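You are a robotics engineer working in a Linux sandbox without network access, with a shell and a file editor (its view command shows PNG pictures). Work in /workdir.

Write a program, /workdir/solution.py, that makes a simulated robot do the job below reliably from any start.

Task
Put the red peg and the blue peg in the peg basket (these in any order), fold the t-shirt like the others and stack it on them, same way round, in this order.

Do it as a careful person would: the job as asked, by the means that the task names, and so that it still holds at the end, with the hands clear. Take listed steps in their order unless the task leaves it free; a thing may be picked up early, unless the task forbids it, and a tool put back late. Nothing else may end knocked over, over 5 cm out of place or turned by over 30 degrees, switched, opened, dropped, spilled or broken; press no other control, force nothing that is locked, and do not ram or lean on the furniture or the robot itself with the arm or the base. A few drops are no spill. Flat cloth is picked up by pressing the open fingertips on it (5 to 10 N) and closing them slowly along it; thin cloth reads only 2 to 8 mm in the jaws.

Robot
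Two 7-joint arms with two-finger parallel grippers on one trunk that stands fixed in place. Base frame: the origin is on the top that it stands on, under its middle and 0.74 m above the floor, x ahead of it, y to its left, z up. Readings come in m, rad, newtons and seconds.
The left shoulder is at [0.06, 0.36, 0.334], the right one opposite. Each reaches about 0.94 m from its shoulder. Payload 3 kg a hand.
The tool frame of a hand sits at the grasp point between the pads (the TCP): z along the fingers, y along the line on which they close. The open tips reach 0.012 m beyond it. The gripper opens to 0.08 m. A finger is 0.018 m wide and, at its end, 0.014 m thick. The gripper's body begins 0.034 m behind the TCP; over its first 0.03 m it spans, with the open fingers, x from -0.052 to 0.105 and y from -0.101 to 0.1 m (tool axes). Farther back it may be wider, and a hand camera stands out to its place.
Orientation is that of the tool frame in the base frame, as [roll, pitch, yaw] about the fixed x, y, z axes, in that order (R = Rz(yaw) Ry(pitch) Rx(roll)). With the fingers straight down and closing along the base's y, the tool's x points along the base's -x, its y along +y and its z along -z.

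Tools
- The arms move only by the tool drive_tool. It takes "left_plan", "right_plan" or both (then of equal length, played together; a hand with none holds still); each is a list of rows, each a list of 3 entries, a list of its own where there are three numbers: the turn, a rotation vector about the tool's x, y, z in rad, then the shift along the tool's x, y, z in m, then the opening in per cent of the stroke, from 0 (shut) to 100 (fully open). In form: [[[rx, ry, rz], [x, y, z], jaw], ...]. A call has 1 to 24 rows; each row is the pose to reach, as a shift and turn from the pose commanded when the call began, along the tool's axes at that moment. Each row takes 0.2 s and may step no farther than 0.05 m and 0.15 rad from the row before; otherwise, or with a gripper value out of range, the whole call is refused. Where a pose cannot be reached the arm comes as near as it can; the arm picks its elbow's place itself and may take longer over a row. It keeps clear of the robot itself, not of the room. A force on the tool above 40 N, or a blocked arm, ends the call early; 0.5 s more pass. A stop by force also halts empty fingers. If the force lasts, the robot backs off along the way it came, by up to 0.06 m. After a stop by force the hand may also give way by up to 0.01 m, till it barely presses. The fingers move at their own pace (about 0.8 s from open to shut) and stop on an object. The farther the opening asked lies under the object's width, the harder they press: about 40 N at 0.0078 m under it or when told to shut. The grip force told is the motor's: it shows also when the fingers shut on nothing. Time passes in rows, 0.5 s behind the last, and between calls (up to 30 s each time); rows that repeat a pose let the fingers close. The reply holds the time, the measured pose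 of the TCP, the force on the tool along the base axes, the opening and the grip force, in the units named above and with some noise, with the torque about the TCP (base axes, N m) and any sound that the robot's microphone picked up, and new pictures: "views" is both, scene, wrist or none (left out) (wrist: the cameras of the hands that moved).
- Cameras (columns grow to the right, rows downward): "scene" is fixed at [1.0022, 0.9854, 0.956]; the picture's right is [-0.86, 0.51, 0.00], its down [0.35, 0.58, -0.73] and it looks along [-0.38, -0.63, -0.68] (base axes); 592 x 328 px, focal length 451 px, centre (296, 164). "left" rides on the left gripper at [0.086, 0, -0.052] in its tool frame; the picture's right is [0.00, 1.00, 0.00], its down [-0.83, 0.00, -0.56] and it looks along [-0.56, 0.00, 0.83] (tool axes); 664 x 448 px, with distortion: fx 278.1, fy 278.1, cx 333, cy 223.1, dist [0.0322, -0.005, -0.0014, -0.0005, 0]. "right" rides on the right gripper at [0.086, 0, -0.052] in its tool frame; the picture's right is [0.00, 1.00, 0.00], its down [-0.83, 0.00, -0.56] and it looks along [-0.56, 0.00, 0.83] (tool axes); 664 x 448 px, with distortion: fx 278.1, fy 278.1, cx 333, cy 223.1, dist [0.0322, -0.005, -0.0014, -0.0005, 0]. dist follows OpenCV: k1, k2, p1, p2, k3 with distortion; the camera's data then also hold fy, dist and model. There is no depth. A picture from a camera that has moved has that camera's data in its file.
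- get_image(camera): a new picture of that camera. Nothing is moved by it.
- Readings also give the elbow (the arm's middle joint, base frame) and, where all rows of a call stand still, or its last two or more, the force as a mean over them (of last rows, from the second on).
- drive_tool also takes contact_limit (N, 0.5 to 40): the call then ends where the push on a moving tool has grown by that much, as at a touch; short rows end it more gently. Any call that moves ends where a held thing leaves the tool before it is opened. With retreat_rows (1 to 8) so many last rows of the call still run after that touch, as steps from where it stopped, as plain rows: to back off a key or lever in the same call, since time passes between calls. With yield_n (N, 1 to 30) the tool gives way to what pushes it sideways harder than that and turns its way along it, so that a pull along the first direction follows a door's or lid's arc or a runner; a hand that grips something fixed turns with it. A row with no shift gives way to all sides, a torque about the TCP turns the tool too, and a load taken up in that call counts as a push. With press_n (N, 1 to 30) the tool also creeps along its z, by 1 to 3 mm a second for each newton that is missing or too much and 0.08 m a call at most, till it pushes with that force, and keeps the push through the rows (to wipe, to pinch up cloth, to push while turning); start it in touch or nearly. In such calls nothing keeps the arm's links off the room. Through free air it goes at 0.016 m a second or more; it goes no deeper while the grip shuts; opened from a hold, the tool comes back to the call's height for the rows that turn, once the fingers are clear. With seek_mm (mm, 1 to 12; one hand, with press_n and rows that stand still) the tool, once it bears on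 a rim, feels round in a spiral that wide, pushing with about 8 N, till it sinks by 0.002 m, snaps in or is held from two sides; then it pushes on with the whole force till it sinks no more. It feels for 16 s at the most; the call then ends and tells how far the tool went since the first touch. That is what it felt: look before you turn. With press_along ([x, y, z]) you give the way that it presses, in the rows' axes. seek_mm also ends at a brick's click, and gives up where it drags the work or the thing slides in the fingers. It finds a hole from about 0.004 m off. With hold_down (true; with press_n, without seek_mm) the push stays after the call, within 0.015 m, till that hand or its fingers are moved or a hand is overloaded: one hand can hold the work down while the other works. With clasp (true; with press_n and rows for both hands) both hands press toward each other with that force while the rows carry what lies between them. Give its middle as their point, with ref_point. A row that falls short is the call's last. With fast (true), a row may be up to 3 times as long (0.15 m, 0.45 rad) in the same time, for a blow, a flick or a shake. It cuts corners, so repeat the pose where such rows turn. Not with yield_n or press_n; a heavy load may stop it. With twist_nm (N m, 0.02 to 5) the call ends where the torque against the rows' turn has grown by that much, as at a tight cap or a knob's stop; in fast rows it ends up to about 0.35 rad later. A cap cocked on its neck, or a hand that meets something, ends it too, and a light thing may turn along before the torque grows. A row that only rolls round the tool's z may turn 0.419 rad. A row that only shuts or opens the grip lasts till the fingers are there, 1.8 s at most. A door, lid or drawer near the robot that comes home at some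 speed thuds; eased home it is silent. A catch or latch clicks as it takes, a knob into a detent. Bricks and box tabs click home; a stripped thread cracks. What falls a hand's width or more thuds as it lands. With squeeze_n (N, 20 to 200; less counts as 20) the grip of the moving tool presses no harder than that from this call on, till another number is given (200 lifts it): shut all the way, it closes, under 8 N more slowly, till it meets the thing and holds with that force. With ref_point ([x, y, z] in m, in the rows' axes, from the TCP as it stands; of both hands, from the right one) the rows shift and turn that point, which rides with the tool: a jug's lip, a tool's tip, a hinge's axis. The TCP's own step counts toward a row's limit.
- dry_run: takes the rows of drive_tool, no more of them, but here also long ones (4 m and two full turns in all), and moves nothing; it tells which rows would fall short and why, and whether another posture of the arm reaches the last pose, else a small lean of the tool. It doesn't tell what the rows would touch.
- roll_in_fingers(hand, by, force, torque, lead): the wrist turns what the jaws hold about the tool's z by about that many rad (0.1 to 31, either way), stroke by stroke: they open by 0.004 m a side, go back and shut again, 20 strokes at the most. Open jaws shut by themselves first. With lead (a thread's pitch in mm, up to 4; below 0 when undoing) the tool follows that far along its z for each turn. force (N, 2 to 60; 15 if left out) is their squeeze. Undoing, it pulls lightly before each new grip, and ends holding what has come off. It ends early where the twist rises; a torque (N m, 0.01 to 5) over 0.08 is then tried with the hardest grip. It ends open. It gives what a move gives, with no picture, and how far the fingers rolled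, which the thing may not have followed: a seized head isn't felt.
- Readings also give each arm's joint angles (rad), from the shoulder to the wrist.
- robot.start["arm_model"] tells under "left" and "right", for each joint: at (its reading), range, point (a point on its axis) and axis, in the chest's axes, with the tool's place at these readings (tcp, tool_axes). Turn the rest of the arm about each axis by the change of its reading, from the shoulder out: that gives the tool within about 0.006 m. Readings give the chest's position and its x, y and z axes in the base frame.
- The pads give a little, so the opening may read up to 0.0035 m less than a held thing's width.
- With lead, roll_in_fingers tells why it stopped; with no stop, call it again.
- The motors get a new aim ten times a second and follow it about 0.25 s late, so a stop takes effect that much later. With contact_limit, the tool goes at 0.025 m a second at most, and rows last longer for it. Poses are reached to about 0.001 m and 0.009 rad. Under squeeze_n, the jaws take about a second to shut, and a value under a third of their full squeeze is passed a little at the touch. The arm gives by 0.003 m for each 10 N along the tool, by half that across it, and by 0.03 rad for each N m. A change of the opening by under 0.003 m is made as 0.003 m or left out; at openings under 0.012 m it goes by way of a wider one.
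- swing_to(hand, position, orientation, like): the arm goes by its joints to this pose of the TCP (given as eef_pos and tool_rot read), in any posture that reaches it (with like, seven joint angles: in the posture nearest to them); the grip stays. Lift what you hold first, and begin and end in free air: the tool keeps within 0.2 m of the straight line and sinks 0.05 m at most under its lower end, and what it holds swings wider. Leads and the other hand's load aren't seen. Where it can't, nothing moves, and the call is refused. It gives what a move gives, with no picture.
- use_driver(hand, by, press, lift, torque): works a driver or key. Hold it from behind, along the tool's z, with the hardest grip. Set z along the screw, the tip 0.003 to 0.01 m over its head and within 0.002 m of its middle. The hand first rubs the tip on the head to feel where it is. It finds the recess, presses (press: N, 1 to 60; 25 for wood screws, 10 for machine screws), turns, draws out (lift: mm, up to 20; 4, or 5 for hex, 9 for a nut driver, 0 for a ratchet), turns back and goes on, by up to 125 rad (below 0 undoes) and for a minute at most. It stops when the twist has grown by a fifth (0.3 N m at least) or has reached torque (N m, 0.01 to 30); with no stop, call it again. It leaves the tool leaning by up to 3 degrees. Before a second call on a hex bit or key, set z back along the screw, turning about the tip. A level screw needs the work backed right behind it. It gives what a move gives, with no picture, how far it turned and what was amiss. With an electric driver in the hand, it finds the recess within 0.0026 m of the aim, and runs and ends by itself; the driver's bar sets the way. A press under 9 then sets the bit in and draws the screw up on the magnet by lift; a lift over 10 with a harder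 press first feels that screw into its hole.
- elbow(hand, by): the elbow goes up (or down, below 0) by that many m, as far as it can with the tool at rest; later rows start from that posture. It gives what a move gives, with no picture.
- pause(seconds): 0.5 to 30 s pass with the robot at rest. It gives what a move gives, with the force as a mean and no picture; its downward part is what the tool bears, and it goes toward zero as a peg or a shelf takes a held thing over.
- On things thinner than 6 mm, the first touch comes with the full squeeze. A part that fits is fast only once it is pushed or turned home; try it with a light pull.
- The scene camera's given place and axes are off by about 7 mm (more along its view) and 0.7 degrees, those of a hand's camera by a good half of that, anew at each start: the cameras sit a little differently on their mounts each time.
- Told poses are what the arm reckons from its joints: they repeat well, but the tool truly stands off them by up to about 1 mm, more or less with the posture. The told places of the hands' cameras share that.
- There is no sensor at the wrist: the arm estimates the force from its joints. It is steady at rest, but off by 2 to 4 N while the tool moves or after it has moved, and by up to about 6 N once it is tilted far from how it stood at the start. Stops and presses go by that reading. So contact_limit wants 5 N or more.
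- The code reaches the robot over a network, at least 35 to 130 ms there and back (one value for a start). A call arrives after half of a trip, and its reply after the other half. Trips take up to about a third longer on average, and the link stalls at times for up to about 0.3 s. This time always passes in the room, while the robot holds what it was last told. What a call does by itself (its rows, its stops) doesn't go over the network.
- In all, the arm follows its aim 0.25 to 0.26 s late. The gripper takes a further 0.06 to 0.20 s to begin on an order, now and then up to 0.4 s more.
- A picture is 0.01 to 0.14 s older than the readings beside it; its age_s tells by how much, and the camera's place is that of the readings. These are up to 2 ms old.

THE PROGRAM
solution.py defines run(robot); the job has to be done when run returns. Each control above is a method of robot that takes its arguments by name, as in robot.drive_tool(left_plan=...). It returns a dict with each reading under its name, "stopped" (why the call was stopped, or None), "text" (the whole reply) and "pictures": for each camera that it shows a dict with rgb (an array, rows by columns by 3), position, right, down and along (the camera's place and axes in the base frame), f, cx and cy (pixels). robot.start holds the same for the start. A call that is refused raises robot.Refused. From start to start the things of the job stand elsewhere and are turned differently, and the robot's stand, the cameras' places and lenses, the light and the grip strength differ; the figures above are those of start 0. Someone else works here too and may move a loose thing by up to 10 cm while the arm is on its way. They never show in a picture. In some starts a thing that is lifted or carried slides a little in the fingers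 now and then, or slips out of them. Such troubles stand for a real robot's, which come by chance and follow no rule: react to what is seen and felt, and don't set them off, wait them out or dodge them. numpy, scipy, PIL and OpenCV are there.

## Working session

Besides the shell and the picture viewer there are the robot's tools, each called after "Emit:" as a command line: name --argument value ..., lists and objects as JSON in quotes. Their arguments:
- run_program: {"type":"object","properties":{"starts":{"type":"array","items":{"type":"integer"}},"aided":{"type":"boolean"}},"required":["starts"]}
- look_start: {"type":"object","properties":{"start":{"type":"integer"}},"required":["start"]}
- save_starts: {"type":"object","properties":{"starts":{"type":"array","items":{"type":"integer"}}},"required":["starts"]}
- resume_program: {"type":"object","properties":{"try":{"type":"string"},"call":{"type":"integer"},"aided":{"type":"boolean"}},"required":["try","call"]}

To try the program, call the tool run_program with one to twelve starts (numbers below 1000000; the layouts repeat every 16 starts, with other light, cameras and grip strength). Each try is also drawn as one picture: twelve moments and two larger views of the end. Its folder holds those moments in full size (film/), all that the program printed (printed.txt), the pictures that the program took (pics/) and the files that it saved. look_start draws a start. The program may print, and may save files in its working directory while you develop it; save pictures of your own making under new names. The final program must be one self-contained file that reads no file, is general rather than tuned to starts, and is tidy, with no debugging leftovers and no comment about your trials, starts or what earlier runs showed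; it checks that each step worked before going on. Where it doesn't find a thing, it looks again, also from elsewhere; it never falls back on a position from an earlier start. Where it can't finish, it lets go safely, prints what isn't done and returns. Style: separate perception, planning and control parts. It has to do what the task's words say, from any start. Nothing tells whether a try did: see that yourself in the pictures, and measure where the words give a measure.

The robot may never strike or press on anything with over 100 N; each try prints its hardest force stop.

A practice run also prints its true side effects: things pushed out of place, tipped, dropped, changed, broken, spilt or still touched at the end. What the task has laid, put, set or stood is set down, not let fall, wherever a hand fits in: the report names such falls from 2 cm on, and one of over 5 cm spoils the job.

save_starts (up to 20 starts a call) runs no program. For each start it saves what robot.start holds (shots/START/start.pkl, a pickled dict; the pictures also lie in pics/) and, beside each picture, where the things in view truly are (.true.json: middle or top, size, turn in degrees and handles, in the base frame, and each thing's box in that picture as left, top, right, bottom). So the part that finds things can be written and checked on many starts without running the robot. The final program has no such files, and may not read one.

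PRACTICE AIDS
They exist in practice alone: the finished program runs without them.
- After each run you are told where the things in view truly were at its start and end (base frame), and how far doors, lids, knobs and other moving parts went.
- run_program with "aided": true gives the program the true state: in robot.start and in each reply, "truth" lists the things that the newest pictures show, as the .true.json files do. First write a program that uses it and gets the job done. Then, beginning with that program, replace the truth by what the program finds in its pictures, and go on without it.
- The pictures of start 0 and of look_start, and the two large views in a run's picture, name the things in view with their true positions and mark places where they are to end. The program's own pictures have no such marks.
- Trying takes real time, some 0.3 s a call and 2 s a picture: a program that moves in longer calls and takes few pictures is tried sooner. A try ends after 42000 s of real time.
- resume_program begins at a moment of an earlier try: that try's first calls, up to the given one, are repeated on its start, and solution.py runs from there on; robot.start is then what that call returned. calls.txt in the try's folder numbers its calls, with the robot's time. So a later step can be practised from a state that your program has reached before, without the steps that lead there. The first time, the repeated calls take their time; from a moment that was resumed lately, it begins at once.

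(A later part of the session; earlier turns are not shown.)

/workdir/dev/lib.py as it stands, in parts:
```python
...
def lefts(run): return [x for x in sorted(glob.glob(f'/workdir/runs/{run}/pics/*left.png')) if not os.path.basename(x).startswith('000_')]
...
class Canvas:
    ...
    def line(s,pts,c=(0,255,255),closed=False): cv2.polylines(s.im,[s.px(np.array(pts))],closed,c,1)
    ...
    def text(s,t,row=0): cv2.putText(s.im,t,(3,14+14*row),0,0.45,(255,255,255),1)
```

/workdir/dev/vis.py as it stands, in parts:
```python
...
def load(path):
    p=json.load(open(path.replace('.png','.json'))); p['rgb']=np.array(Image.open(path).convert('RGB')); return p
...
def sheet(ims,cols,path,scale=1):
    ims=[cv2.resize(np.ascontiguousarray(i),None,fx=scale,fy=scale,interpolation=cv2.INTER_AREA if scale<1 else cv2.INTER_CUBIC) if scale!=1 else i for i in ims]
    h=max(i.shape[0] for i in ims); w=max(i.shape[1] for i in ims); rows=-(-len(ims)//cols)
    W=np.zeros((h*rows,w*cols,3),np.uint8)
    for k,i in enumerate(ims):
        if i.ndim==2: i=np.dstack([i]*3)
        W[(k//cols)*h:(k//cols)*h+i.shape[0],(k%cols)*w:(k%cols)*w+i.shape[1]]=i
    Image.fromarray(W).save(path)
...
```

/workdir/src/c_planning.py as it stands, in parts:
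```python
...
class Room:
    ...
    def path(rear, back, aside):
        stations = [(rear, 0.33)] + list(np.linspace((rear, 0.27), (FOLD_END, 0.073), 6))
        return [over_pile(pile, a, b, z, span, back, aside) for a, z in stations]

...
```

```bash
cd /workdir && cat src/b_perception.py
```

```text
# ======================================================================================
# Perception
# ======================================================================================

class TopView:
    """A camera picture resampled onto a level plane at a given height."""

    def __init__(self, picture, height, box=(-0.2, 1.06, -0.56, 0.22), cell=0.002):
        self.picture, self.height, self.cell = picture, height, cell
        self.corner = vec(box[0], box[2])
        self.places = np.dstack(np.meshgrid(np.arange(box[0], box[1], cell), np.arange(box[2], box[3], cell)))
        self.eye = BASE_TO_TABLE @ picture["position"]
        rgb, self.seen = self._resample(self.places)
        self.red, self.green, self.blue = np.log(cv2.GaussianBlur(rgb, (0, 0), 0.8) + 4).transpose(2, 0, 1)
        wood_yellow, wood_red = self._wood_colour()
        self.yellowness = self.green - self.blue - wood_yellow
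        self.redness = self.red - self.green - wood_red

    def _resample(self, places):
        pic = self.picture
        rays = np.dstack([places, np.full(places.shape[:2], self.height)]) - self.eye
        x, y, z = (rays @ (BASE_TO_TABLE @ pic[axis]) for axis in ("right", "down", "along"))
        x, y = x / np.maximum(z, 1e-3), y / np.maximum(z, 1e-3)
        k1, k2, p1, p2, k3 = pic["dist"] if pic.get("dist") is not None else np.zeros(5)
        r2 = np.minimum(x * x + y * y, 4.0)
        gain = 1 + r2 * (k1 + r2 * (k2 + r2 * k3))
        col = pic["cx"] + pic["f"] * (x * gain + 2 * p1 * x * y + p2 * (r2 + 2 * x * x))
        row = pic["cy"] + pic.get("fy", pic["f"]) * (y * gain + p1 * (r2 + 2 * y * y) + 2 * p2 * x * y)
        rows, cols = pic["rgb"].shape[:2]
        seen = (z > 0.01) & (col > 1) & (col < cols - 2) & (row > 1) & (row < rows - 2)
        col, row = (np.where(seen, c, -9).astype(np.float32) for c in (col, row))
        return cv2.remap(pic["rgb"].astype(np.float32), col, row, cv2.INTER_LINEAR), seen

    def _wood_colour(self):
        """Colour ratios of the bare table in this picture, which carry the camera's colour cast."""
        table = np.dstack(np.meshgrid(np.arange(0.05, 1.0, 0.01), np.arange(FRONT_EDGE + 0.02, 0.12, 0.01)))
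        rgb, seen = self._resample(table)
        red, green, blue = np.log(rgb[seen] + 4).T
        warm = (green - blue > 0.15) & (red - green > 0.08)
        if warm.sum() < 20:
            return 0.4, 0.25
        wood = warm & (green - blue < np.percentile((green - blue)[warm], 15) + 0.2)
        return np.median((green - blue)[wood]), np.median((red - green)[wood])

    def cells(self, places):
        return np.round((np.asarray(places) - self.corner) / self.cell).astype(np.int32)

    def sample(self, mask, places):
        col, row = np.moveaxis(self.cells(places), -1, 0)
        inside = (col >= 0) & (col < mask.shape[1]) & (row >= 0) & (row < mask.shape[0])
        return mask[np.where(inside, row, 0), np.where(inside, col, 0)] & inside

    def silhouette(self, footprint, top):
        """The cells that an upright body with this footprint covers in the picture."""
        layers = [self.eye[:2] + (footprint - self.eye[:2]) * (self.eye[2] - self.height) / (self.eye[2] - z)
                  for z in (0.0, top)]
        mask = np.zeros(self.seen.shape, np.uint8)
        return cv2.fillConvexPoly(mask, cv2.convexHull(self.cells(np.vstack(layers))), 1) > 0

    def blobs(self, mask, least_area):
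        labels, count = ndimage.label(mask)
        areas = np.bincount(labels.ravel(), minlength=count + 1)[1:] * self.cell ** 2
        return [labels == i + 1 for i in np.argsort(-areas) if areas[i] >= least_area]

    def disc(self, radius):
        return cv2.getStructuringElement(cv2.MORPH_ELLIPSE, (2 * int(round(radius / self.cell)) + 1,) * 2)

    def opened(self, mask, radius):
        return cv2.morphologyEx(mask.astype(np.uint8), cv2.MORPH_OPEN, self.disc(radius)) > 0

    def closed(self, mask, radius):
        return cv2.morphologyEx(mask.astype(np.uint8), cv2.MORPH_CLOSE, self.disc(radius)) > 0

    def cloth(self):
        return self.opened(self.seen & (self.yellowness > 0.46) & (self.redness < 0.3), 0.004)


@dataclass
class Peg:
    place: np.ndarray
    axis: float


def peg_patches(picture, colour, least_area):
    view = TopView(picture, PEG_MIDDLE, box=(0.3, 1.06, -0.52, 0.2), cell=0.0012)
    if colour == "red":
        mask = (view.redness > 0.42) & (view.yellowness < 0.25)
    else:
        mask = (view.redness < -0.4) & (view.yellowness < -0.55)
    return [view.places[blob] for blob in view.blobs(view.closed(mask & view.seen, 0.005), least_area)]


def peg_lies_in(picture, colour, basket):
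    patches = peg_patches(picture, colour, 1e-4)
    return bool(patches) and norm(patches[0].mean(0) - basket) < BASKET_RADIUS - 0.015


def find_peg(picture, colour):
    for places in peg_patches(picture, colour, 2.5e-4):
        axis = np.linalg.eigh(np.cov(places.T))[1][:, 1]
        frame = Frame(places.mean(0), heading(axis))
        a, b = frame.local(places)
        if 0.045 < np.ptp(a) < 0.1 and np.ptp(b) < 0.045:
            return Peg(frame.place((a.min() + a.max()) / 2, 0.0), frame.angle)
    return None


def find_basket(picture, least_score=0.5):
    """The centre of the basket's rim: the place round which edges form a circle of its size."""
    view = TopView(picture, BASKET_RIM, box=(0.5, 1.06, -0.5, 0.14), cell=0.0015)
    edges = 0
    for channel in (view.green, view.yellowness):
        smooth = cv2.GaussianBlur(channel.astype(np.float32), (0, 0), 1.0)
        slope = np.gradient(smooth, axis=1) + 1j * np.gradient(smooth, axis=0)
        edges = edges + slope ** 2
    edges = edges / (np.abs(edges) + 0.012 ** 2) * ndimage.binary_erosion(view.seen, iterations=5)
    steps = np.arange(-45, 46) * view.cell
    offsets = steps[None, :] + 1j * steps[:, None]
    ring = np.exp(-0.5 * ((np.abs(offsets) - (BASKET_RADIUS - 0.004)) / 0.003) ** 2)
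    score = signal.fftconvolve(edges, ring * np.exp(-2j * np.angle(offsets)) / ring.sum(), mode="same").real
    best = np.unravel_index(np.argmax(score), score.shape)
    if score[best] < least_score:
        return None
    weights = np.maximum(score - 0.8 * score[best], 0) * (np.linalg.norm(view.places - view.places[best], axis=2) < 0.01)
    return np.tensordot(weights, view.places, 2) / weights.sum()


def camera_axes(picture):
    return np.column_stack([picture[axis] for axis in ("right", "down", "along")])


def remounted(picture, mount):
    """The picture with its camera shifted by mount[:3] and turned by mount[3:], in the camera's axes."""
    axes = camera_axes(picture)
    right, down, along = (axes @ Rotation.from_rotvec(mount[3:]).as_matrix()).T
    return dict(picture, position=picture["position"] + axes @ mount[:3], right=right, down=down, along=along)


def fit_mount(sightings):
    """How a camera sits on its mount, from lists of (picture, point seen), one list for each landmark."""
    def moved(picture, point, mount):
        true = remounted(picture, mount)
        ray = camera_axes(true) @ camera_axes(picture).T @ (BASE_TO_TABLE.T @ point - picture["position"])
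        return (true["position"] + ray * (point[2] - true["position"][2]) / ray[2])[:2]

    def errors(scaled):
        mount = scaled * spread
        places = [np.array([moved(*sighting, mount) for sighting in landmark]) for landmark in sightings if landmark]
        scatter = np.concatenate([(group - np.median(group, axis=0)).ravel() for group in places] + [[]]) / 0.001
        return np.concatenate([scaled, np.sign(scatter) * np.sqrt(9 * np.log1p(scatter ** 2 / 9))])

    spread = np.repeat([0.003, 0.006], 3)
    return optimize.least_squares(errors, np.zeros(6)).x * spread


class Outline:
    """A piece of cloth as it lies, seen from above."""

    def __init__(self, view, piece):
        self.view = view
        self.mask = ndimage.binary_fill_holes(piece)
        cloth = piece & view.cloth()
        self.places = view.places[self.mask]
        self.area = len(self.places) * view.cell ** 2
        self.centre = self.places.mean(0)
        contour = max(cv2.findContours(self.mask.astype(np.uint8), cv2.RETR_EXTERNAL, cv2.CHAIN_APPROX_NONE)[0], key=len)
        self.border = ndimage.gaussian_filter1d(view.corner + contour[:, 0] * view.cell, 1.5, axis=0, mode="wrap")
        dark = self.mask & (view.yellowness < 0.25) & (view.green < np.median(view.green[cloth]) - 0.45)
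        prints = view.blobs(view.opened(dark, 0.006), 0.0012)
        self.print_place = view.places[prints[0]].mean(0) if prints else None

    def covers(self, places):
        return self.view.sample(self.mask, places)

    def near(self, place, radius):
        return self.places[np.linalg.norm(self.places - place, axis=1) < radius]

    def thickest_place(self):
        depth = ndimage.distance_transform_edt(self.mask)
        return self.view.places[np.unravel_index(np.argmax(depth), depth.shape)]

    def farthest(self, way):
        return self.border[np.argmax(self.border @ way)]

    def tip_pairs(self):
        """Pairs of the outline's outermost corners, those that lie farthest apart first."""
        hull = cv2.convexHull(self.border.astype(np.float32))
        tips = cv2.approxPolyDP(hull, 0.008, True)[:, 0].astype(float)
        return sorted(itertools.combinations(tips, 2), key=lambda pair: -norm(pair[0] - pair[1]))

    def length(self):
        return norm(np.subtract(*self.tip_pairs()[0]))

    def inward(self, place, radius=0.035):
        """The way into the cloth from a point on its border."""
        return unit(self.near(place, radius).mean(0) - place)

    def sides(self, frame, a_from, a_to):
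        """Where the cloth ends on the left and on the right (b), typically, within a band of a."""
        a, b = frame.local(self.places)
        rows = [b[np.abs(a - level) < 0.002] for level in np.arange(a_from, a_to, 0.005)]
        rows = [(row.min(), row.max()) for row in rows if len(row)]
        return np.median(rows, axis=0) if rows else np.zeros(2)

    def extent(self, frame, b_from, b_to):
        """Where the cloth begins and ends (a), typically, within a band of b."""
        return self.sides(Frame(frame.origin, frame.angle + np.pi / 2), -b_to, -b_from)

    def box(self, collar_way):
        """The smallest rectangle round the cloth, its a axis toward collar_way: frame, length, width."""
        centre, _, degrees = cv2.minAreaRect(self.border.astype(np.float32))
        angle = max(np.radians(degrees + 90 * np.arange(4)), key=lambda x: direction(x) @ collar_way)
        frame = Frame(vec(*centre), wrap(angle))
        a, b = frame.local(self.border)
        return frame, np.ptp(a), np.ptp(b)


def find_pile(picture):
    """The frame of the folded shirts: their middle, with a toward the collars."""
    view = TopView(picture, PILE_TOP - 0.004, box=(-0.25, 0.45, -0.54, 0.04))
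    for blob in view.blobs(view.closed(view.cloth(), 0.006), 0.025):
        pile = Outline(view, blob)
        if pile.print_place is not None:
            frame, length, width = pile.box(pile.centre - pile.print_place)
            if abs(length - FOLDED_LENGTH) < 0.035 and abs(width - FOLDED_WIDTH) < 0.035:
                return frame
    return None


def find_shirt(picture, pile, basket, height=0.004):
    """The loose shirt: the yellow cloth that is neither the pile nor the basket."""
    view = TopView(picture, height)
    rim = basket + (BASKET_RADIUS + 0.01) * direction(np.linspace(0, 2 * np.pi, 24)).T
    others = view.silhouette(rim, BASKET_RIM)
    others |= view.silhouette(pile.corners(FOLDED_LENGTH + 0.025, FOLDED_WIDTH + 0.025), PILE_TOP)
    cloth = view.opened(view.cloth() & ~others, 0.004)
    pieces = view.blobs(view.closed(cloth, 0.012), 0.008)
    return Outline(view, pieces[0]) if pieces else None


def find_hem(shirt):
    """The frame of the hem, if the outline has a straight edge of its length with square corners."""
    a, b = np.meshgrid(np.arange(-0.042, 0.15, 0.006), np.arange(-0.219, 0.22, 0.006))
    model = (a > 0) & (np.abs(b) < HEM_WIDTH / 2)
    soft = cv2.GaussianBlur(shirt.mask.astype(np.float32), (0, 0), 2)

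    def misfit(guess):
        col, row = np.moveaxis((Frame(guess[:2], guess[2]).place(a, b) - shirt.view.corner) / shirt.view.cell, -1, 0)
        seen = cv2.remap(soft, col.astype(np.float32), row.astype(np.float32), cv2.INTER_LINEAR)
        return np.abs(seen - model).sum() / model.sum()

    corners = cv2.approxPolyDP(shirt.border.astype(np.float32), 0.012, True)[:, 0].astype(float)
    guesses = [vec(*(p + q) / 2, heading(perp(q - p))) for p in corners for q in corners if 0.25 < norm(q - p) < 0.4]
    fits = [optimize.minimize(misfit, guess, method="Nelder-Mead",
                              options=dict(initial_simplex=guess + np.vstack([np.zeros(3), np.diag([0.01, 0.01, 0.06])]),
                                           xatol=5e-4, fatol=1e-3))
            for guess in sorted(guesses, key=misfit)[:3]]
    best = min(fits, key=lambda fit: fit.fun, default=None)
    log('misfit', best and round(best.fun, 3), 'area', round(shirt.area, 3), 'length', round(shirt.length(), 3), shirt.print_place)  #DEV
    if best is None or shirt.area < 0.085 or best.fun > 0.125:
        return None
    return Frame(best.x[:2], wrap(best.x[2]))


def faces_up(shirt, hem):
    """Whether the chest print shows where the hem says it would."""
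    if shirt.print_place is None:
        return False
    a, b = hem.local(shirt.print_place)
    return 0.2 < a < 0.3 and abs(b) < 0.06


def unevenness(shirt, hem):
    """By how much the body of the shirt falls short, at worst, of lying fully open."""
    widths = [np.ptp(shirt.sides(hem, a, a + 0.05)) for a in (0.02, 0.1, 0.18)]
    bands = ((-0.13, -0.09, 0.432), (-0.07, -0.04, 0.455), (0.04, 0.07, 0.455), (0.09, 0.13, 0.432))
    sleeves = np.abs(shirt.sides(hem, 0.31, 0.36))
    return max(HEM_WIDTH - 0.005 - min(widths), (0.205 - sleeves.min()) / 2,
               *(top - shirt.extent(hem, b0, b1)[1] for b0, b1, top in bands))


def flap_corners(shirt, held):
    """The corner that hung lowest between two held points, and the held end that is farther from it."""
    ends = [shirt.farthest(way) for way in (unit(held[0] - held[1]), unit(held[1] - held[0]))]
    tip = shirt.farthest(vec(0, -1))
    return tip, max(ends, key=lambda end: norm(end - tip))


def side_edges(shirt, hem, side):
    """How far the far (+1) or near (-1) edge is from the middle at the hem, at the waist and at the sleeves."""
    return np.array([side * shirt.sides(hem, *band)[(side + 1) // 2] for band in ((0.02, 0.07), (0.17, 0.25), (0.31, 0.38))])


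def side_point(shirt, hem, side, part):
    """The point of the far (+1) or near (-1) edge at the cuff, or just above the hem's corner."""
    a, b = hem.local(shirt.border)
    if part == "cuff":
        return shirt.border[np.argmax(np.where((a > 0.26) & (a < 0.4), side * b - 0.4 * np.abs(a - 0.325), -1))]
    corner = a[np.argmax(side * b - 1.5 * a)]
    return hem.place(corner + 0.022, shirt.sides(hem, corner + 0.01, corner + 0.033)[(side + 1) // 2])


def stacking_errors(picture, pile):
    """By how much the top shirt is off the pile's middle (a, b), and by how much cloth sticks out."""
    view = TopView(picture, PILE_TOP + 0.012, box=(-0.25, 0.45, -0.54, 0.04))
    blobs = view.blobs(view.closed(view.cloth(), 0.006), 0.025)
    stack = Outline(view, blobs[0]) if blobs else None
    if stack is None or stack.print_place is None:
        return None
    a, b = pile.local(stack.border)
    overhang = max(np.abs(a).max() - FOLDED_LENGTH / 2, np.abs(b).max() - FOLDED_WIDTH / 2)
    return vec(*pile.local(stack.print_place)) - vec(FOLDED_LENGTH / 2 - PRINT_FROM_COLLAR, 0), overhang
```

```bash
cd /workdir && diff src_v029/e_job.py src/e_job.py; diff src_v029/c_planning.py src/c_planning.py; diff src_v029/d_control.py src/d_control.py
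```

```text
264c264
<         self.arms.grip(HANDS, 0.03)
---
>         self.arms.sweep_off(dict.fromkeys(HANDS, vec(0, -0.03)))
287,290c287,289
<     def lay_over(self, grips, travels, rise, height):
<         count = int(max(map(norm, travels.values())) / 0.035) + 3
<         self.arms.carry({hand: fold_arc(grip, travels[hand], rise, height, count) for hand, grip in grips.items()})
<         self.arms.grip(grips, 0.016)
---
>     def lay_over(self, grips, travels, height, sweep):
>         self.arms.carry({hand: fold_arc(grip, travels[hand], height) for hand, grip in grips.items()})
>         self.arms.sweep_off({hand: sweep * unit(travel) for hand, travel in travels.items()})
294,309c293,304
<         for _ in range(5):
<             edges = side * side_edges(shirt, hem)[:, (side + 1) // 2]
<             log('edges', side_edges(shirt, hem).round(3).tolist())  #DEV
<             loose = [part for part, edge in (("cuff", edges[2]), ("corner", edges[0])) if edge > 0.132]
<             if not loose:
<                 break
<             parts = {"left": loose[0]} if side > 0 else {hand: part for hand, part in NEAR_SIDE.items() if part in loose}
<             try:
<                 grips = {hand: side_grip(self.room, shirt, hem, side, hand, part) for hand, part in parts.items()}
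<                 self.arms.pinch(grips)
<                 self.lay_over(grips, {hand: side_travel(grips[hand], hem, side, part) for hand, part in parts.items()}, 0.6, 0.023)
<             except Setback as setback:
<                 recover(self.arms, self.room, setback)
<             shirt = look_at_shirt(self.arms, self.room)
<         edges = side * side_edges(shirt, hem)[:, (side + 1) // 2]
<         if edges.max() > 0.135 or edges.min() < 0.07:
---
>         hand = "left" if side > 0 else "right"
>         for part, band in (("corner", 0), ("cuff", 2)) * 3:
>             log('edges', side_edges(shirt, hem, side).round(3).tolist())  #DEV
>             if side_edges(shirt, hem, side)[band] > 0.14:
>                 try:
>                     grip = side_grip(self.room, shirt, hem, side, hand, part)
>                     self.arms.pinch({hand: grip})
>                     self.lay_over({hand: grip}, {hand: side_travel(grip, hem, side, part)}, 0.026, 0.025)
>                 except Setback as setback:
>                     recover(self.arms, self.room, setback)
>                 shirt = look_at_shirt(self.arms, self.room)
>         if np.abs(side_edges(shirt, hem, side) - 0.096).max() > 0.03:
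318c313,314
<         drawn = {hand: reaching(hand, at(grip.place - 0.07 * hem.along, 0.02), grip.yaw) for hand, grip in grips.items()}
---
>         drawn = {hand: reaching(hand, at(grips[hand].place - 0.07 * hem.along + outward * hem.across, 0.02), grips[hand].yaw)
>                  for hand, outward in zip(HANDS, (0.004, -0.004))}
320c316
<         self.lay_over({hand: pose.but(lean=np.zeros(2)) for hand, pose in drawn.items()}, travels, 0.72, 0.034)
---
>         self.lay_over({hand: pose.but(lean=np.zeros(2)) for hand, pose in drawn.items()}, travels, 0.034, 0.015)
351c347
<         grips = pinch_pair(*edge_ends(bundle, frame), frame.along, 0.0, 0.13)
---
>         grips = pinch_pair(*edge_ends(bundle, frame), frame.along, 0.13)
365,367c361,362
<         left, right = edge_ends(bundle, frame, -grip_shift(pile))
<         grips = pinch_pair(right, left, frame.along, SPLAY, 0.13)
<         middle, angle, span = line_of(grips)
---
>         left, right = edge_ends(bundle, frame, grip_shift(pile))
>         grips = pinch_pair(right, left, frame.along, 0.13, SPLAY)
369,370c364
<         arms.move(paths_through([pair_at(middle, 1.0, 0.3, 0.2, SPLAY, jaw=0.04),
<                                  pair_at(middle, angle - 0.25, span + 0.06, 0.1, SPLAY, jaw=0.04)]))
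---
>         arms.move(paths_through(way_across(grips)))
374c368
<             arms.robot.get_image(camera='scene')  #DEV
---
>             [arms.robot.get_image(camera=c) for c in ('scene', 'right')]  #DEV
376c370
<         arms.move({hand: [arms.pose(hand).drawn_back(0.05)] for hand in HANDS}, step=0.025)
---
>         arms.move({hand: [arms.pose(hand).shifted(-0.015 * pile.along, 0.045)] for hand in HANDS}, step=0.025)
125,126c125
< NEAR_SIDE = {"left": "cuff", "right": "corner"}
< ASKEW, SPLAY = -0.95, 0.25
---
> ASKEW, SPLAY = -0.95, (0.25, 0.25)
241c240
<     """A pinch across the shirt's side edge, at its cuff or at the hem's corner."""
---
>     """A pinch at the cuff or at the hem's corner: across the side edge if there is room, else along it."""
243,245c242,244
<     grip = room.pinch_pose(hand, edge - 0.004 * out, out, 0.028, freedom=0.5)
<     if grip is None or norm(grip.lean) > 0.3:
<         grip = room.pinch_pose(hand, edge - 0.01 * out, hem.along, 0.03, freedom=0.8)
---
>     grips = (room.pinch_pose(hand, edge - depth * out, closing, 0.028, freedom=0.5)
>              for depth, closing in ((0.004, out), (0.01, hem.along), (0.025, hem.along), (0.04, hem.along)))
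>     grip = next((grip for grip in grips if grip and norm(grip.lean) < 0.3), None)
256,257c255,256
<         return hem.place(a, side * (2 * 0.105 + bite + 0.015) - b) - grip.place
<     return hem.place(0.024, side * (2 * 0.099 + bite + 0.015 - (HEM_WIDTH / 2 - 0.004))) - grip.place
---
>         return hem.place(a, side * (2 * 0.094 + bite + 0.015) - b) - grip.place
>     return hem.place(0.024, side * (2 * 0.088 + bite + 0.015 - (HEM_WIDTH / 2 - 0.004))) - grip.place
263c262
<     grips = pinch_pair(right, left, hem.along, 0.0, 0.08)
---
>     grips = pinch_pair(right, left, hem.along, 0.08)
265c264
<     goal = strip.extent(hem, -0.07, 0.07)[1] - 0.042
---
>     goal = strip.extent(hem, -0.07, 0.07)[1] - 0.034
283,288c282,286
< def fold_arc(grip, travel, rise, end_height, count):
<     """The path on which a pinched edge is laid over by `travel`."""
<     angles = np.linspace(0, np.pi, count + 1)[1:]
<     heights = grip.point[2] + (end_height - grip.point[2]) * angles / np.pi + rise * norm(travel) / 2 * np.sin(angles)
<     return [grip.but(point=at(grip.place + travel * (1 - np.cos(angle)) / 2, z), jaw=0.0)
<             for angle, z in zip(angles, heights)]
---
> def fold_arc(grip, travel, end_height):
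>     """The path on which a pinched edge is laid over by `travel`: steeply up, and down at a slope that keeps it taut."""
>     parts = np.linspace(0, 1, int(norm(travel) / 0.06) + 6)[1:]
>     heights = grip.point[2] + (end_height - grip.point[2]) * parts + max(0.33 * norm(travel), 0.055) * np.sin(np.pi * parts)
>     return [grip.but(point=at(grip.place + travel * part ** 1.5, z), jaw=0.0) for part, z in zip(parts, heights)]
291c289
< def pair_at(middle, angle, span, z, splay=0.0, lean=(0.0, 0.0), jaw=0.0):
---
> def pair_at(middle, angle, span, z, splay=(0.0, 0.0), lean=(0.0, 0.0), jaw=0.0):
294,295c292,293
<     return {"left": Pose(at(middle + span / 2 * way, z), angle - np.pi, vec(*lean) - splay * way, jaw),
<             "right": Pose(at(middle - span / 2 * way, z), angle, vec(*lean) + splay * way, jaw)}
---
>     return {"left": Pose(at(middle + span / 2 * way, z), angle - np.pi, vec(*lean) - splay[0] * way, jaw),
>             "right": Pose(at(middle - span / 2 * way, z), angle, vec(*lean) + splay[1] * way, jaw)}
306c304
<     reach = max(np.ptp(sides) / 2 - 0.025 - abs(shift) / 4, 0.078)
---
>     reach = max(np.ptp(sides) / 2 - 0.025, 0.078)
308c306
<             for b in (sides.mean() + shift - reach, sides.mean() + shift + reach)]
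---
>             for b in sides.mean() + vec(-reach - shift / 3, reach - shift)]
311c309
< def pinch_pair(right, left, along, splay, roll):
---
> def pinch_pair(right, left, along, roll, splay=(0.0, 0.0)):
313,314c311,312
<     height = 0.0115 + 0.027 * roll + 0.006 * splay
<     return pair_at((left + right) / 2, heading(left - right), norm(left - right), height, splay, roll * along, 0.04)
---
>     pair = pair_at((left + right) / 2, heading(left - right), norm(left - right), 0.0115 + 0.027 * roll, splay, roll * along, 0.04)
>     return {hand: pair[hand].shifted((0, 0), 0.006 * abs(tilt)) for hand, tilt in zip(HANDS, splay)}
317,320c315,318
< def over_pile(pile, a, b, z, span, trail=0.0):
<     """Both hands abreast over the pile, leaning alike and so that the right one clears mast and shoulder."""
<     def pair(lean):
<         return pair_at(pile.place(a, b), pile.angle - np.pi / 2, span, z, lean=lean)
---
> def grip_shift(pile):
>     """How far inward the right hand holds the bundle, where the pile is very near its shoulder."""
>     nearest = norm(pile.place(-0.06, -0.078) - SHOULDER["right"][:2])
>     return float(np.clip(0.185 - nearest, 0, 0.03))
322,325d319
<     def cost(lean):
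<         right = pair(lean)["right"]
<         cramped = 4 * max(0.055 - mast_gap(right), 0) + max(0.25 - stretch("right", right), 0)
<         return norm(lean - trail * pile.along + 0.3 * pile.across) + 20 * cramped
327c321,324
<     return pair(min((back * pile.along - aside * pile.across for back in LEANS[LEANS < 0.7 - 0.6 * trail] for aside in LEANS), key=cost))
---
> def over_pile(pile, a, b, z, span, back, aside):
>     """Both hands abreast over the pile; their fingers lean back toward the collars, and aside."""
>     return pair_at(pile.place(a, b), pile.angle - np.pi / 2, span, z, (5 * max(0.165 - span, 0), 0),
>                    back * pile.along - aside * pile.across)
333c330
<     left = left.but(lean=left.lean @ pile.across * pile.across)
---
>     left = left.but(lean=0.5 * left.lean @ pile.across * pile.across)
334a332
>     left = left.shifted(0.04 * (right.lean - left.lean) @ pile.along * pile.along)
338,340c336,352
< def grip_shift(pile):
<     """How far the hands hold the bundle off its middle, where the pile is very near the right shoulder."""
<     return float(np.clip(0.225 - stretch("right", over_pile(pile, FOLD_END, 0, 0.073, 0.16, 0.4)["right"]), 0, 0.02))
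---
> def laying_path(pile, span):
>     """Let the hanging bundle down just behind the pile and draw it on; the right arm clears mast and shoulder."""
>     b = 0.87 * grip_shift(pile)
> 
>     def path(rear, back, aside):
>         stations = [(rear, 0.33)] + list(np.linspace((rear, 0.27), (FOLD_END, 0.073), 6))
>         return [over_pile(pile, a, b, z, span, back, aside) for a, z in stations]
> 
>     def cost(choice):
>         rights = [pair["right"] for pair in path(*choice)]
>         cramped = 4 * max(0.055 - mast_gap(rights[0]), 0) + max(0.238 - min(stretch("right", pose) for pose in rights), 0)
>         return 20 * cramped - 15 * choice[0] + np.hypot(choice[1] - 0.45, choice[2] - 0.1)
> 
>     best = min(itertools.product((0.135, 0.125, 0.115), np.arange(0.2, 0.61, 0.1), np.arange(0.1, 0.71, 0.06)), key=cost)
>     log('lay', np.round(best, 3), round(min(stretch("right", pair["right"]) for pair in path(*best)), 3))  #DEV
>     pairs = [over_pile(pile, 0.08, b + 0.07, 0.34, span, 0.3 * best[1], 0.3)] + path(*best)
>     return [wrists_apart(pile, pair) for pair in pairs[:-2]] + pairs[-2:]
343,344c355,356
< def way_to_pile(pile, grips, along):
<     """The way on which two hands lift the bundle by its fold, turn it, and lay it on the pile collar first."""
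---
> def way_across(grips):
>     """The way on which the hands pass each other to grips where the left one is on the right."""
346,352c358
<     b = grip_shift(pile)
<     lift = [pair_at(middle + 0.02 * along, angle - 0.1, span, 0.08, SPLAY), pair_at(middle + 0.06 * along, 1.7, span, 0.2, SPLAY),
<             pair_at(vec(0.44, -0.23), 1.3, span, 0.32, SPLAY), pair_at(vec(0.33, -0.21), 0.7, span, 0.34, SPLAY)]
<     high = [wrists_apart(pile, over_pile(pile, a, b + aside, z, span)) for a, aside, z in (
<         (0.08, 0.07, 0.34), (0.115, 0, 0.33), (0.115, 0, 0.295), (0.07, 0, 0.25), (0.02, 0, 0.2), (-0.025, 0, 0.155))]
<     low = [over_pile(pile, -0.07, b, 0.11, span, 0.3), over_pile(pile, FOLD_END, b, 0.073, span, 0.4)]
<     return [lift[:3], lift[3:] + high[:1], high[1:3], high[3:], low]
---
>     return [pair_at(middle, 1.0, 0.3, 0.2, SPLAY, jaw=0.04), pair_at(middle, angle - 0.25, span + 0.06, 0.1, SPLAY, jaw=0.04)]
354a361,367
> def way_to_pile(pile, grips, along):
>     """The legs of the way on which two hands lift the bundle by its fold, turn it and lay it on the pile."""
>     middle, angle, span = line_of(grips)
>     lift = [pair_at(place, turn, span, z, SPLAY) for place, turn, z in (
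>         (middle + 0.02 * along, angle - 0.1, 0.08), (middle + 0.06 * along, 1.7, 0.2), (vec(0.44, -0.23), 1.3, 0.32), (vec(0.33, -0.21), 0.7, 0.34))]
>     lay = laying_path(pile, span)
>     return [lift[:3], lift[3:] + lay[:2], lay[2:3], lay[3:5], lay[5:]]
111a112,116
>     def sweep_off(self, ways):
>         """Open the fingers a little and move them on, so that the edge they held falls forward."""
>         self.grip(ways, 0.018)
>         self.move({hand: [self.pose(hand).shifted(way, 0.002)] for hand, way in ways.items()}, step=0.015)
> 
```

```bash
cd /workdir && ls runs | tail -30; ls runs/032_start67; cat runs/032_start67/printed.txt; tail -25 runs/032_start67/log.txt | cut -c1-260; cat dev/lg.sh; cat dev/seq.py; cat dev/mk.sh; cat dev/r3.py
```

```text
013_start36
013_start43
013_start44
014_start3
014_start4
014_start9
015_start43
016_start44
017_start43
018_start44
019_start10
020_start43
021_start44
022_start10
023_start10
024_start10
025_start10
026_start10
027_start10
028_start43
029_start48
029_start52
029_start54
029_start58
030_start10
031_start10
032_start62
032_start63
032_start67
032_start74
calls.txt
film
film.png
log.txt
pics
printed.txt
solution.py
# 170 askew (Frame(origin=array([ 0.51734173, -0.26139441]), angle=np.float64(1.0978877599110026)), np.float64(0.2492406765913407), np.float64(0.2223330034516242))
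171 drive_tool t=311.6 l:[0.46,-0.312,0.459] y-1.57 o79.6 F[0,3,1] q[0.4,0.4,0.2,1.1,-0.2,2.2,-0.2] r:[0.03,-0.66,0.3] y-0.78 o79.8 F[0,0,1] q[-0.1,-0.3,-0.1,2.5,-0.0,1.0,-0.2]
172 drive_tool t=315.0 l:[0.522,-0.237,0.218] y-2.09 o39.6 F[1,1,1] q[0.2,0.0,0.1,2.4,0.3,0.7,-1.3] r:[0.344,-0.496,0.206] y0.88 o39.8 F[0,1,0] q[0.3,0.3,0.1,2.1,0.3,0.8,-1.5]
173 drive_tool t=318.0 l:[0.371,-0.286,0.1] y-0.77 o39.6 F[0,0,-1] q[0.9,0.3,-0.3,2.5,-0.4,0.2,1.0] r:[0.523,-0.429,0.1] y2.37 o39.8 F[0,1,1] q[0.4,1.1,0.3,0.9,-0.1,1.4,-2.5]
174 drive_tool t=319.6 l:[0.385,-0.32,0.047] y-0.52 o39.6 F[1,0,1] q[1.0,0.5,-0.3,2.3,-0.3,0.4,1.3] r:[0.513,-0.394,0.047] y2.62 o39.8 F[-1,2,-2] q[0.4,1.1,0.4,1.1,-0.2,1.2,-2.7]
175 drive_tool t=320.8 l:[0.384,-0.32,0.029] y-0.52 o39.6 F[1,-1,0] q[1.0,0.6,-0.3,2.2,-0.3,0.3,1.3] r:[0.512,-0.394,0.028] y2.61 o39.8 F[0,1,0] q[0.4,1.2,0.4,1.0,-0.2,1.2,-2.8]
176 drive_tool t=321.8 l:[0.385,-0.319,0.024] y-0.52 o39.6 F[0,0,0] q[1.0,0.6,-0.3,2.2,-0.3,0.3,1.3] r:[0.512,-0.393,0.024] y2.61 o39.8 F[0,1,0] q[0.4,1.2,0.4,1.0,-0.2,1.2,-2.7]
177 drive_tool t=322.6 l:[0.385,-0.32,0.02] y-0.52 o39.6 F[0,0,1] q[1.0,0.6,-0.3,2.2,-0.3,0.3,1.3] r:[0.512,-0.394,0.02] y2.62 o39.9 F[-2,1,1] q[0.4,1.2,0.4,1.0,-0.2,1.2,-2.8]
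178 drive_tool t=323.4 l:[0.384,-0.32,0.018] y-0.52 o39.6 F[0,3,8] q[1.0,0.6,-0.3,2.2,-0.3,0.3,1.3] r:[0.514,-0.394,0.018] y2.62 o39.8 F[-2,0,4] q[0.4,1.2,0.4,1.0,-0.2,1.2,-2.8]
179 drive_tool t=324.6 l:[0.383,-0.321,0.02] y-0.52 o7.3 F[0,1,10] q[1.0,0.6,-0.3,2.2,-0.3,0.3,1.3] r:[0.515,-0.394,0.02] y2.62 o5.3 F[-2,3,7] q[0.4,1.2,0.4,1.0,-0.2,1.2,-2.8]
# 179 lay [0.135 0.2   0.7  ] 0.228
180 drive_tool t=328.2 l:[0.463,-0.158,0.316] y-1.84 o5.1 F[2,0,0] q[0.4,-0.5,-0.1,2.7,0.2,0.8,-0.8] r:[0.421,-0.3,0.315] y1.30 o4.6 F[0,1,-1] q[0.4,0.3,0.3,1.8,0.2,1.0,-1.4]
181 drive_tool t=333.1 l:[0.185,-0.175,0.329] y-3.60 o4.6 F[1,3,1] q[0.9,-0.1,-0.2,2.3,0.8,1.6,-2.4] r:[0.052,-0.115,0.331] y-0.45 o3.9 F[2,2,0] q[0.5,-0.5,0.5,2.6,0.7,1.7,0.4]
182 drive_tool t=334.3 l:[0.186,-0.179,0.27] y-3.58 o4.6 F[-1,2,1] q[0.9,0.1,-0.2,2.3,0.8,1.6,-2.4] r:[0.052,-0.118,0.27] y-0.45 o4.0 F[3,2,0] q[0.5,-0.4,0.5,2.6,0.7,1.5,0.3]
183 drive_tool t=335.8 l:[0.143,-0.264,0.19] y-3.59 o4.6 F[0,1,0] q[1.0,0.4,-0.2,2.1,1.0,1.5,-2.6] r:[0.008,-0.207,0.191] y-0.44 o4.0 F[2,1,1] q[0.4,-0.4,0.4,2.9,0.6,1.3,0.0]
184 drive_tool t=339.9 l:[0.078,-0.406,0.074] y-3.59 o4.7 F[-1,1,2] q[0.4,1.1,0.8,1.4,0.0,1.3,-1.8] r:[-0.057,-0.343,0.074] y-0.45 o3.9 F[2,3,3] q[0.1,-0.0,0.2,3.0,0.2,0.9,-0.2]
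185 drive_tool t=341.5 l:[0.078,-0.406,0.073] y-3.59 o15.7 F[1,1,0] q[0.4,1.1,0.8,1.4,0.0,1.3,-1.8] r:[-0.057,-0.342,0.073] y-0.45 o15.9 F[1,1,0] q[0.1,-0.0,0.2,3.0,0.2,0.9,-0.2]
186 drive_tool t=342.5 l:[0.071,-0.419,0.119] y-3.59 o15.7 F[0,2,0] q[0.4,1.1,0.8,1.3,0.0,1.3,-1.8] r:[-0.064,-0.356,0.118] y-0.45 o15.9 F[0,2,-1] q[0.1,-0.2,0.2,3.0,0.2,1.1,-0.2]
187 drive_tool t=346.8 l:[0.459,-0.31,0.458] y-1.57 o80.0 F[0,1,-1] q[0.3,0.4,0.3,1.2,-0.2,2.2,-0.2] r:[0.031,-0.66,0.301] y-0.78 o79.8 F[1,2,-2] q[-0.2,-0.3,0.0,2.5,0.0,1.0,-0.2]
188 drive_tool t=349.7 l:[0.077,-0.301,0.335] y-1.58 o80.0 F[0,1,1] q[0.7,0.5,0.5,1.5,0.0,1.8,0.5] r:[0.031,-0.66,0.301] y-0.78 o79.8 F[1,2,-2] q[-0.2,-0.3,0.0,2.5,0.0,1.0,-0.2] | left hand out of reach, approached as far as the arm can: row 11 (row 11: the ar
189 get_image t=349.7 l:[0.077,-0.301,0.335] y-1.58 o80.0 F[0,1,1] q[0.7,0.5,0.5,1.5,0.0,1.8,0.5] r:[0.031,-0.66,0.301] y-0.78 o79.8 F[1,2,-2] q[-0.2,-0.3,0.0,2.5,0.0,1.0,-0.2]
# 189 stacked (array([0.02318359, 0.02322514]), np.float64(0.012970130573764171))
190 drive_tool t=353.2 l:[0.236,-0.288,0.159] y-3.14 o80.0 F[1,0,0] q[0.2,0.2,0.6,2.4,0.2,0.6,-1.6] r:[0.031,-0.66,0.301] y-0.78 o79.8 F[1,2,-3] q[-0.2,-0.3,0.0,2.5,0.0,1.0,-0.2]
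191 get_image t=353.2 l:[0.236,-0.288,0.159] y-3.14 o80.0 F[1,0,0] q[0.2,0.2,0.6,2.4,0.2,0.6,-1.6] r:[0.031,-0.66,0.301] y-0.78 o79.8 F[1,2,-3] q[-0.2,-0.3,0.0,2.5,0.0,1.0,-0.2]
192 drive_tool t=356.8 l:[0.46,-0.312,0.458] y-1.57 o80.0 F[-1,-1,1] q[0.3,0.4,0.4,1.1,-0.3,2.2,-0.2] r:[0.031,-0.66,0.3] y-0.79 o79.8 F[1,2,-2] q[-0.2,-0.3,0.0,2.5,0.0,1.0,-0.2]
#!/bin/sh
# lg.sh RUN from to : compact log
f=$(ls -d /workdir/runs/$1*|head -1)/log.txt
awk -v a=${2:-0} -v b=${3:-99999} '{n=($1=="#")?$2:$1; if(n>=a&&n<=b)print}' $f | sed -e 's/drive_tool/D/; s/get_image.*/img/; s/ hand out of reach, approached as far as the arm can//; s/np.float64//g; s/array//g; s/; the commanded pose.*//' | cut -c1-${4:-300}
exec(open('/workdir/dev/lib.py').read())
# seq.py RUN:from-to ... : survey pictures (top view) labelled by call number;  env BOX,RES,COLS
box=eval(os.environ.get('BOX','(0.12,0.8,-0.5,0.1)')); res=float(os.environ.get('RES',0.0028)); out=[]
for arg in sys.argv[1:]:
    r,rng=(arg.split(':')+['0-9999'])[:2]; a,b=map(int,rng.split('-'))
    d=glob.glob('/workdir/runs/%s*'%r)[0]
    calls=[int(l.split()[0]) for l in open(d+'/log.txt') if 'get_image' in l and l[0]!='#']
    files=[f for f in sorted(glob.glob(d+'/pics/*left.png')) if not os.path.basename(f).startswith('000_')]
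    files=files[len(files)-len(calls):]
    for n,f in zip(calls,files):
        p=load(f); e=BASE_TO_TABLE@p['position']
        if a<=n<=b and abs(e[0]-0.46)<0.03 and e[2]>0.5:
            c=Canvas(p,box=box,res=res); c.text(f"{os.path.basename(d)[9:]}@{n}"); out.append(c.im)
sheet(out,int(os.environ.get('COLS',6)),'/workdir/view/'+os.environ.get('O','a')+'.png')
#!/bin/sh
cd /workdir && cat src/*.py dev/log.py "$@" > solution.py
ROOMS = {43: ([-0.0015, 0.002, -0.0067, -0.0103, -0.0044, 0.0068], (0.12008, -0.26916), 1.17776, (0.7644, -0.1609)),
         35: ([-0.0028, 0.004, 0.0026, -0.0022, 0.0022, -0.0006], (0.03835, -0.25855), 1.10432, (0.7507, -0.1873)),
         44: ([-0.0016, -0.0023, -0.004, 0.0001, 0.0053, 0.0005], (0.08352, -0.26228), 1.46014, (0.815, -0.1823)),
         36: ([0.0024, 0.0001, -0.0027, -0.0045, 0.0057, -0.0096], (0.06095, -0.272), 1.57089, (0.7917, -0.2163))}
def resumed(robot):
    arms = Arms(robot); pic = robot.start['pictures']['left']; pile = find_pile(pic); basket = find_basket(pic)
    key = min(ROOMS, key=lambda k: (norm(basket - ROOMS[k][3]) if basket is not None else 0) + (norm(pile.origin - ROOMS[k][1]) if pile else 0))
    m, o, a, b = ROOMS[key]; arms.mount = np.array(m); log('resumed', key)
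    return key, arms, Room(Frame(vec(*o), a), vec(*b))
def run(robot):
    key, arms, room = resumed(robot)
    try: Stacking(arms, room).do()
    except Setback as s:
        arms.robot.get_image(camera='scene'); recover(arms, room, s); look_at_shirt(arms, room)
```

```bash
cd /workdir && ls runs/032_start67/film runs/032_start67/pics | tail -40; cat dev/lib.py; cat dev/lay.py
```

```text
128_left.json
128_left.png
143_left.json
143_left.png
155_left.json
155_left.png
169_left.json
169_left.png
183_left.json
183_left.png
186_left.json
186_left.png
188_left.json
188_left.png
203_left.json
203_left.png
215_scene.json
215_scene.png
216_right.json
216_right.png
218_scene.json
218_scene.png
219_right.json
219_right.png
221_scene.json
221_scene.png
222_right.json
222_right.png
224_scene.json
224_scene.png
225_right.json
225_right.png
227_scene.json
227_scene.png
228_right.json
228_right.png
233_left.json
233_left.png
235_left.json
235_left.png
import sys,glob,os,time; sys.path.insert(0,'/workdir/dev')
import vis; from vis import load,sheet,topuv,json
from PIL import Image
def log(*a): pass
exec(''.join(open(f).read() for f in sorted(glob.glob('/workdir/src/[abc]_*.py'))))
def lefts(run): return [x for x in sorted(glob.glob(f'/workdir/runs/{run}/pics/*left.png')) if not os.path.basename(x).startswith('000_')]
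def truth(s):
    T={}
    for f in glob.glob(f'/workdir/shots/{s%16}/pics/*.true.json'):
        for t in json.load(open(f))['things']:
            if 'centre' in t and (t['name'] not in T or t['centre'][2]>T[t['name']]['centre'][2]): T[t['name']]=dict(t,uv=(BASE_TO_TABLE@t['centre'])[:2])
    return T
class Canvas:
    def __init__(s,pic,box=(0.1,0.86,-0.52,0.18),res=0.002,z=0.004):
        s.box,s.res=box,res; s.im=topuv(pic,*box,res=res,z=z,grid=False)
    def px(s,p): p=np.asarray(p); return np.stack([(p[...,0]-s.box[0])/s.res,(s.box[3]-p[...,1])/s.res],-1).round().astype(np.int32)
    def line(s,pts,c=(0,255,255),closed=False): cv2.polylines(s.im,[s.px(np.array(pts))],closed,c,1)
    def dot(s,p,c=(255,0,0)): cv2.circle(s.im,tuple(int(x) for x in s.px(p)),3,c,-1)
    def text(s,t,row=0): cv2.putText(s.im,t,(3,14+14*row),0,0.45,(255,255,255),1)
exec(open('/workdir/dev/lib.py').read())
# lay.py RUN... : right-wrist and scene pictures of the lay, then the stack from above and from the side
rows=[]
for r in sys.argv[1:]:
    d=glob.glob('/workdir/runs/%s*'%r)[0]; fs=[f for f in sorted(glob.glob(d+'/pics/*.png')) if not os.path.basename(f).startswith('000')]
    R=[cv2.resize(np.array(Image.open(f).convert('RGB'))[60:448,170:500],None,fx=0.62,fy=0.62) for f in fs if 'right' in f][-5:]
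    S=[cv2.resize(np.array(Image.open(f).convert('RGB'))[10:160,190:330],None,fx=1.6,fy=1.6) for f in fs if 'scene' in f][-4:]
    L=[load(f) for f in fs if 'left' in f][-2:]; e=BASE_TO_TABLE@L[0]['position']
    c=Canvas(L[0],box=(e[0]-0.2,e[0]+0.14,e[1]-0.17,e[1]+0.19),res=0.0015,z=0.06); c.text(r)
    rows+=R+[c.im]+S+[cv2.resize(L[1]['rgb'][60:400,150:520],None,fx=0.62,fy=0.62),np.zeros((9,9,3),np.uint8)]
sheet(rows,6,'/workdir/view/a.png')
```

View /workdir/runs/032_start67/film.png

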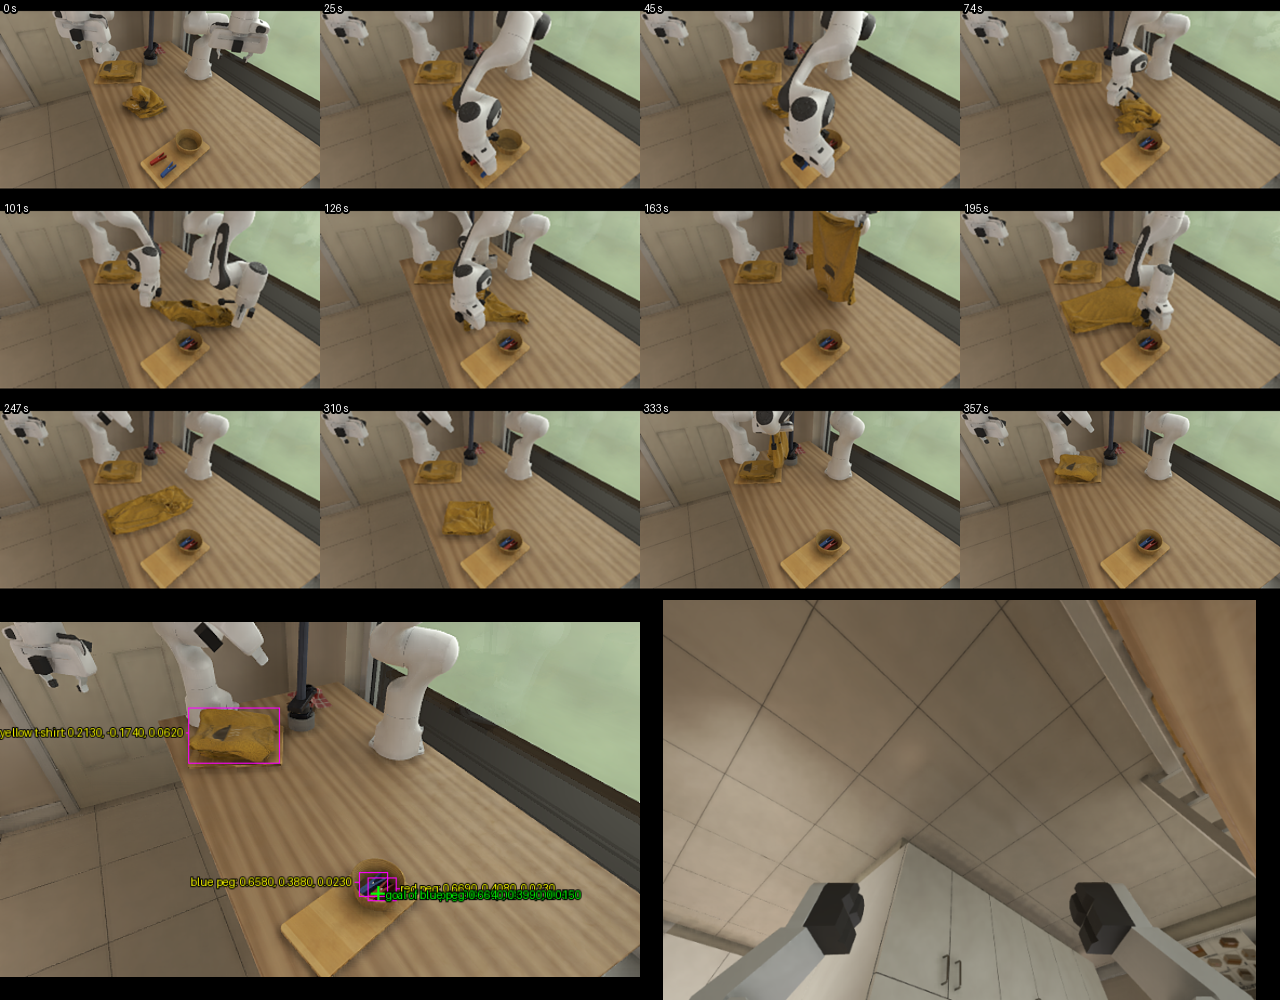

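```bash
cd /workdir && cat > /tmp/v1.py <<'EOF'
exec(open('/workdir/dev/lib.py').read())
out=[]
for r in ('032_start67','032_start74'):
    fs=lefts(r)
    for f in (fs[1],fs[-2]):
        p=load(f)
        c=Canvas(p,box=(-0.3,0.25,-0.5,-0.05),res=0.001,z=0.05); c.text(r+' '+os.path.basename(f))
        th=np.linspace(0,6.3,40)
        c.line(np.c_[-0.212+0.1*np.cos(th),-0.297+0.1*np.sin(th)])
        out.append(c.im)
sheet(out,2,'/workdir/view/a.png')
EOF
python3 /tmp/v1.py
```

```text
(no output)
```

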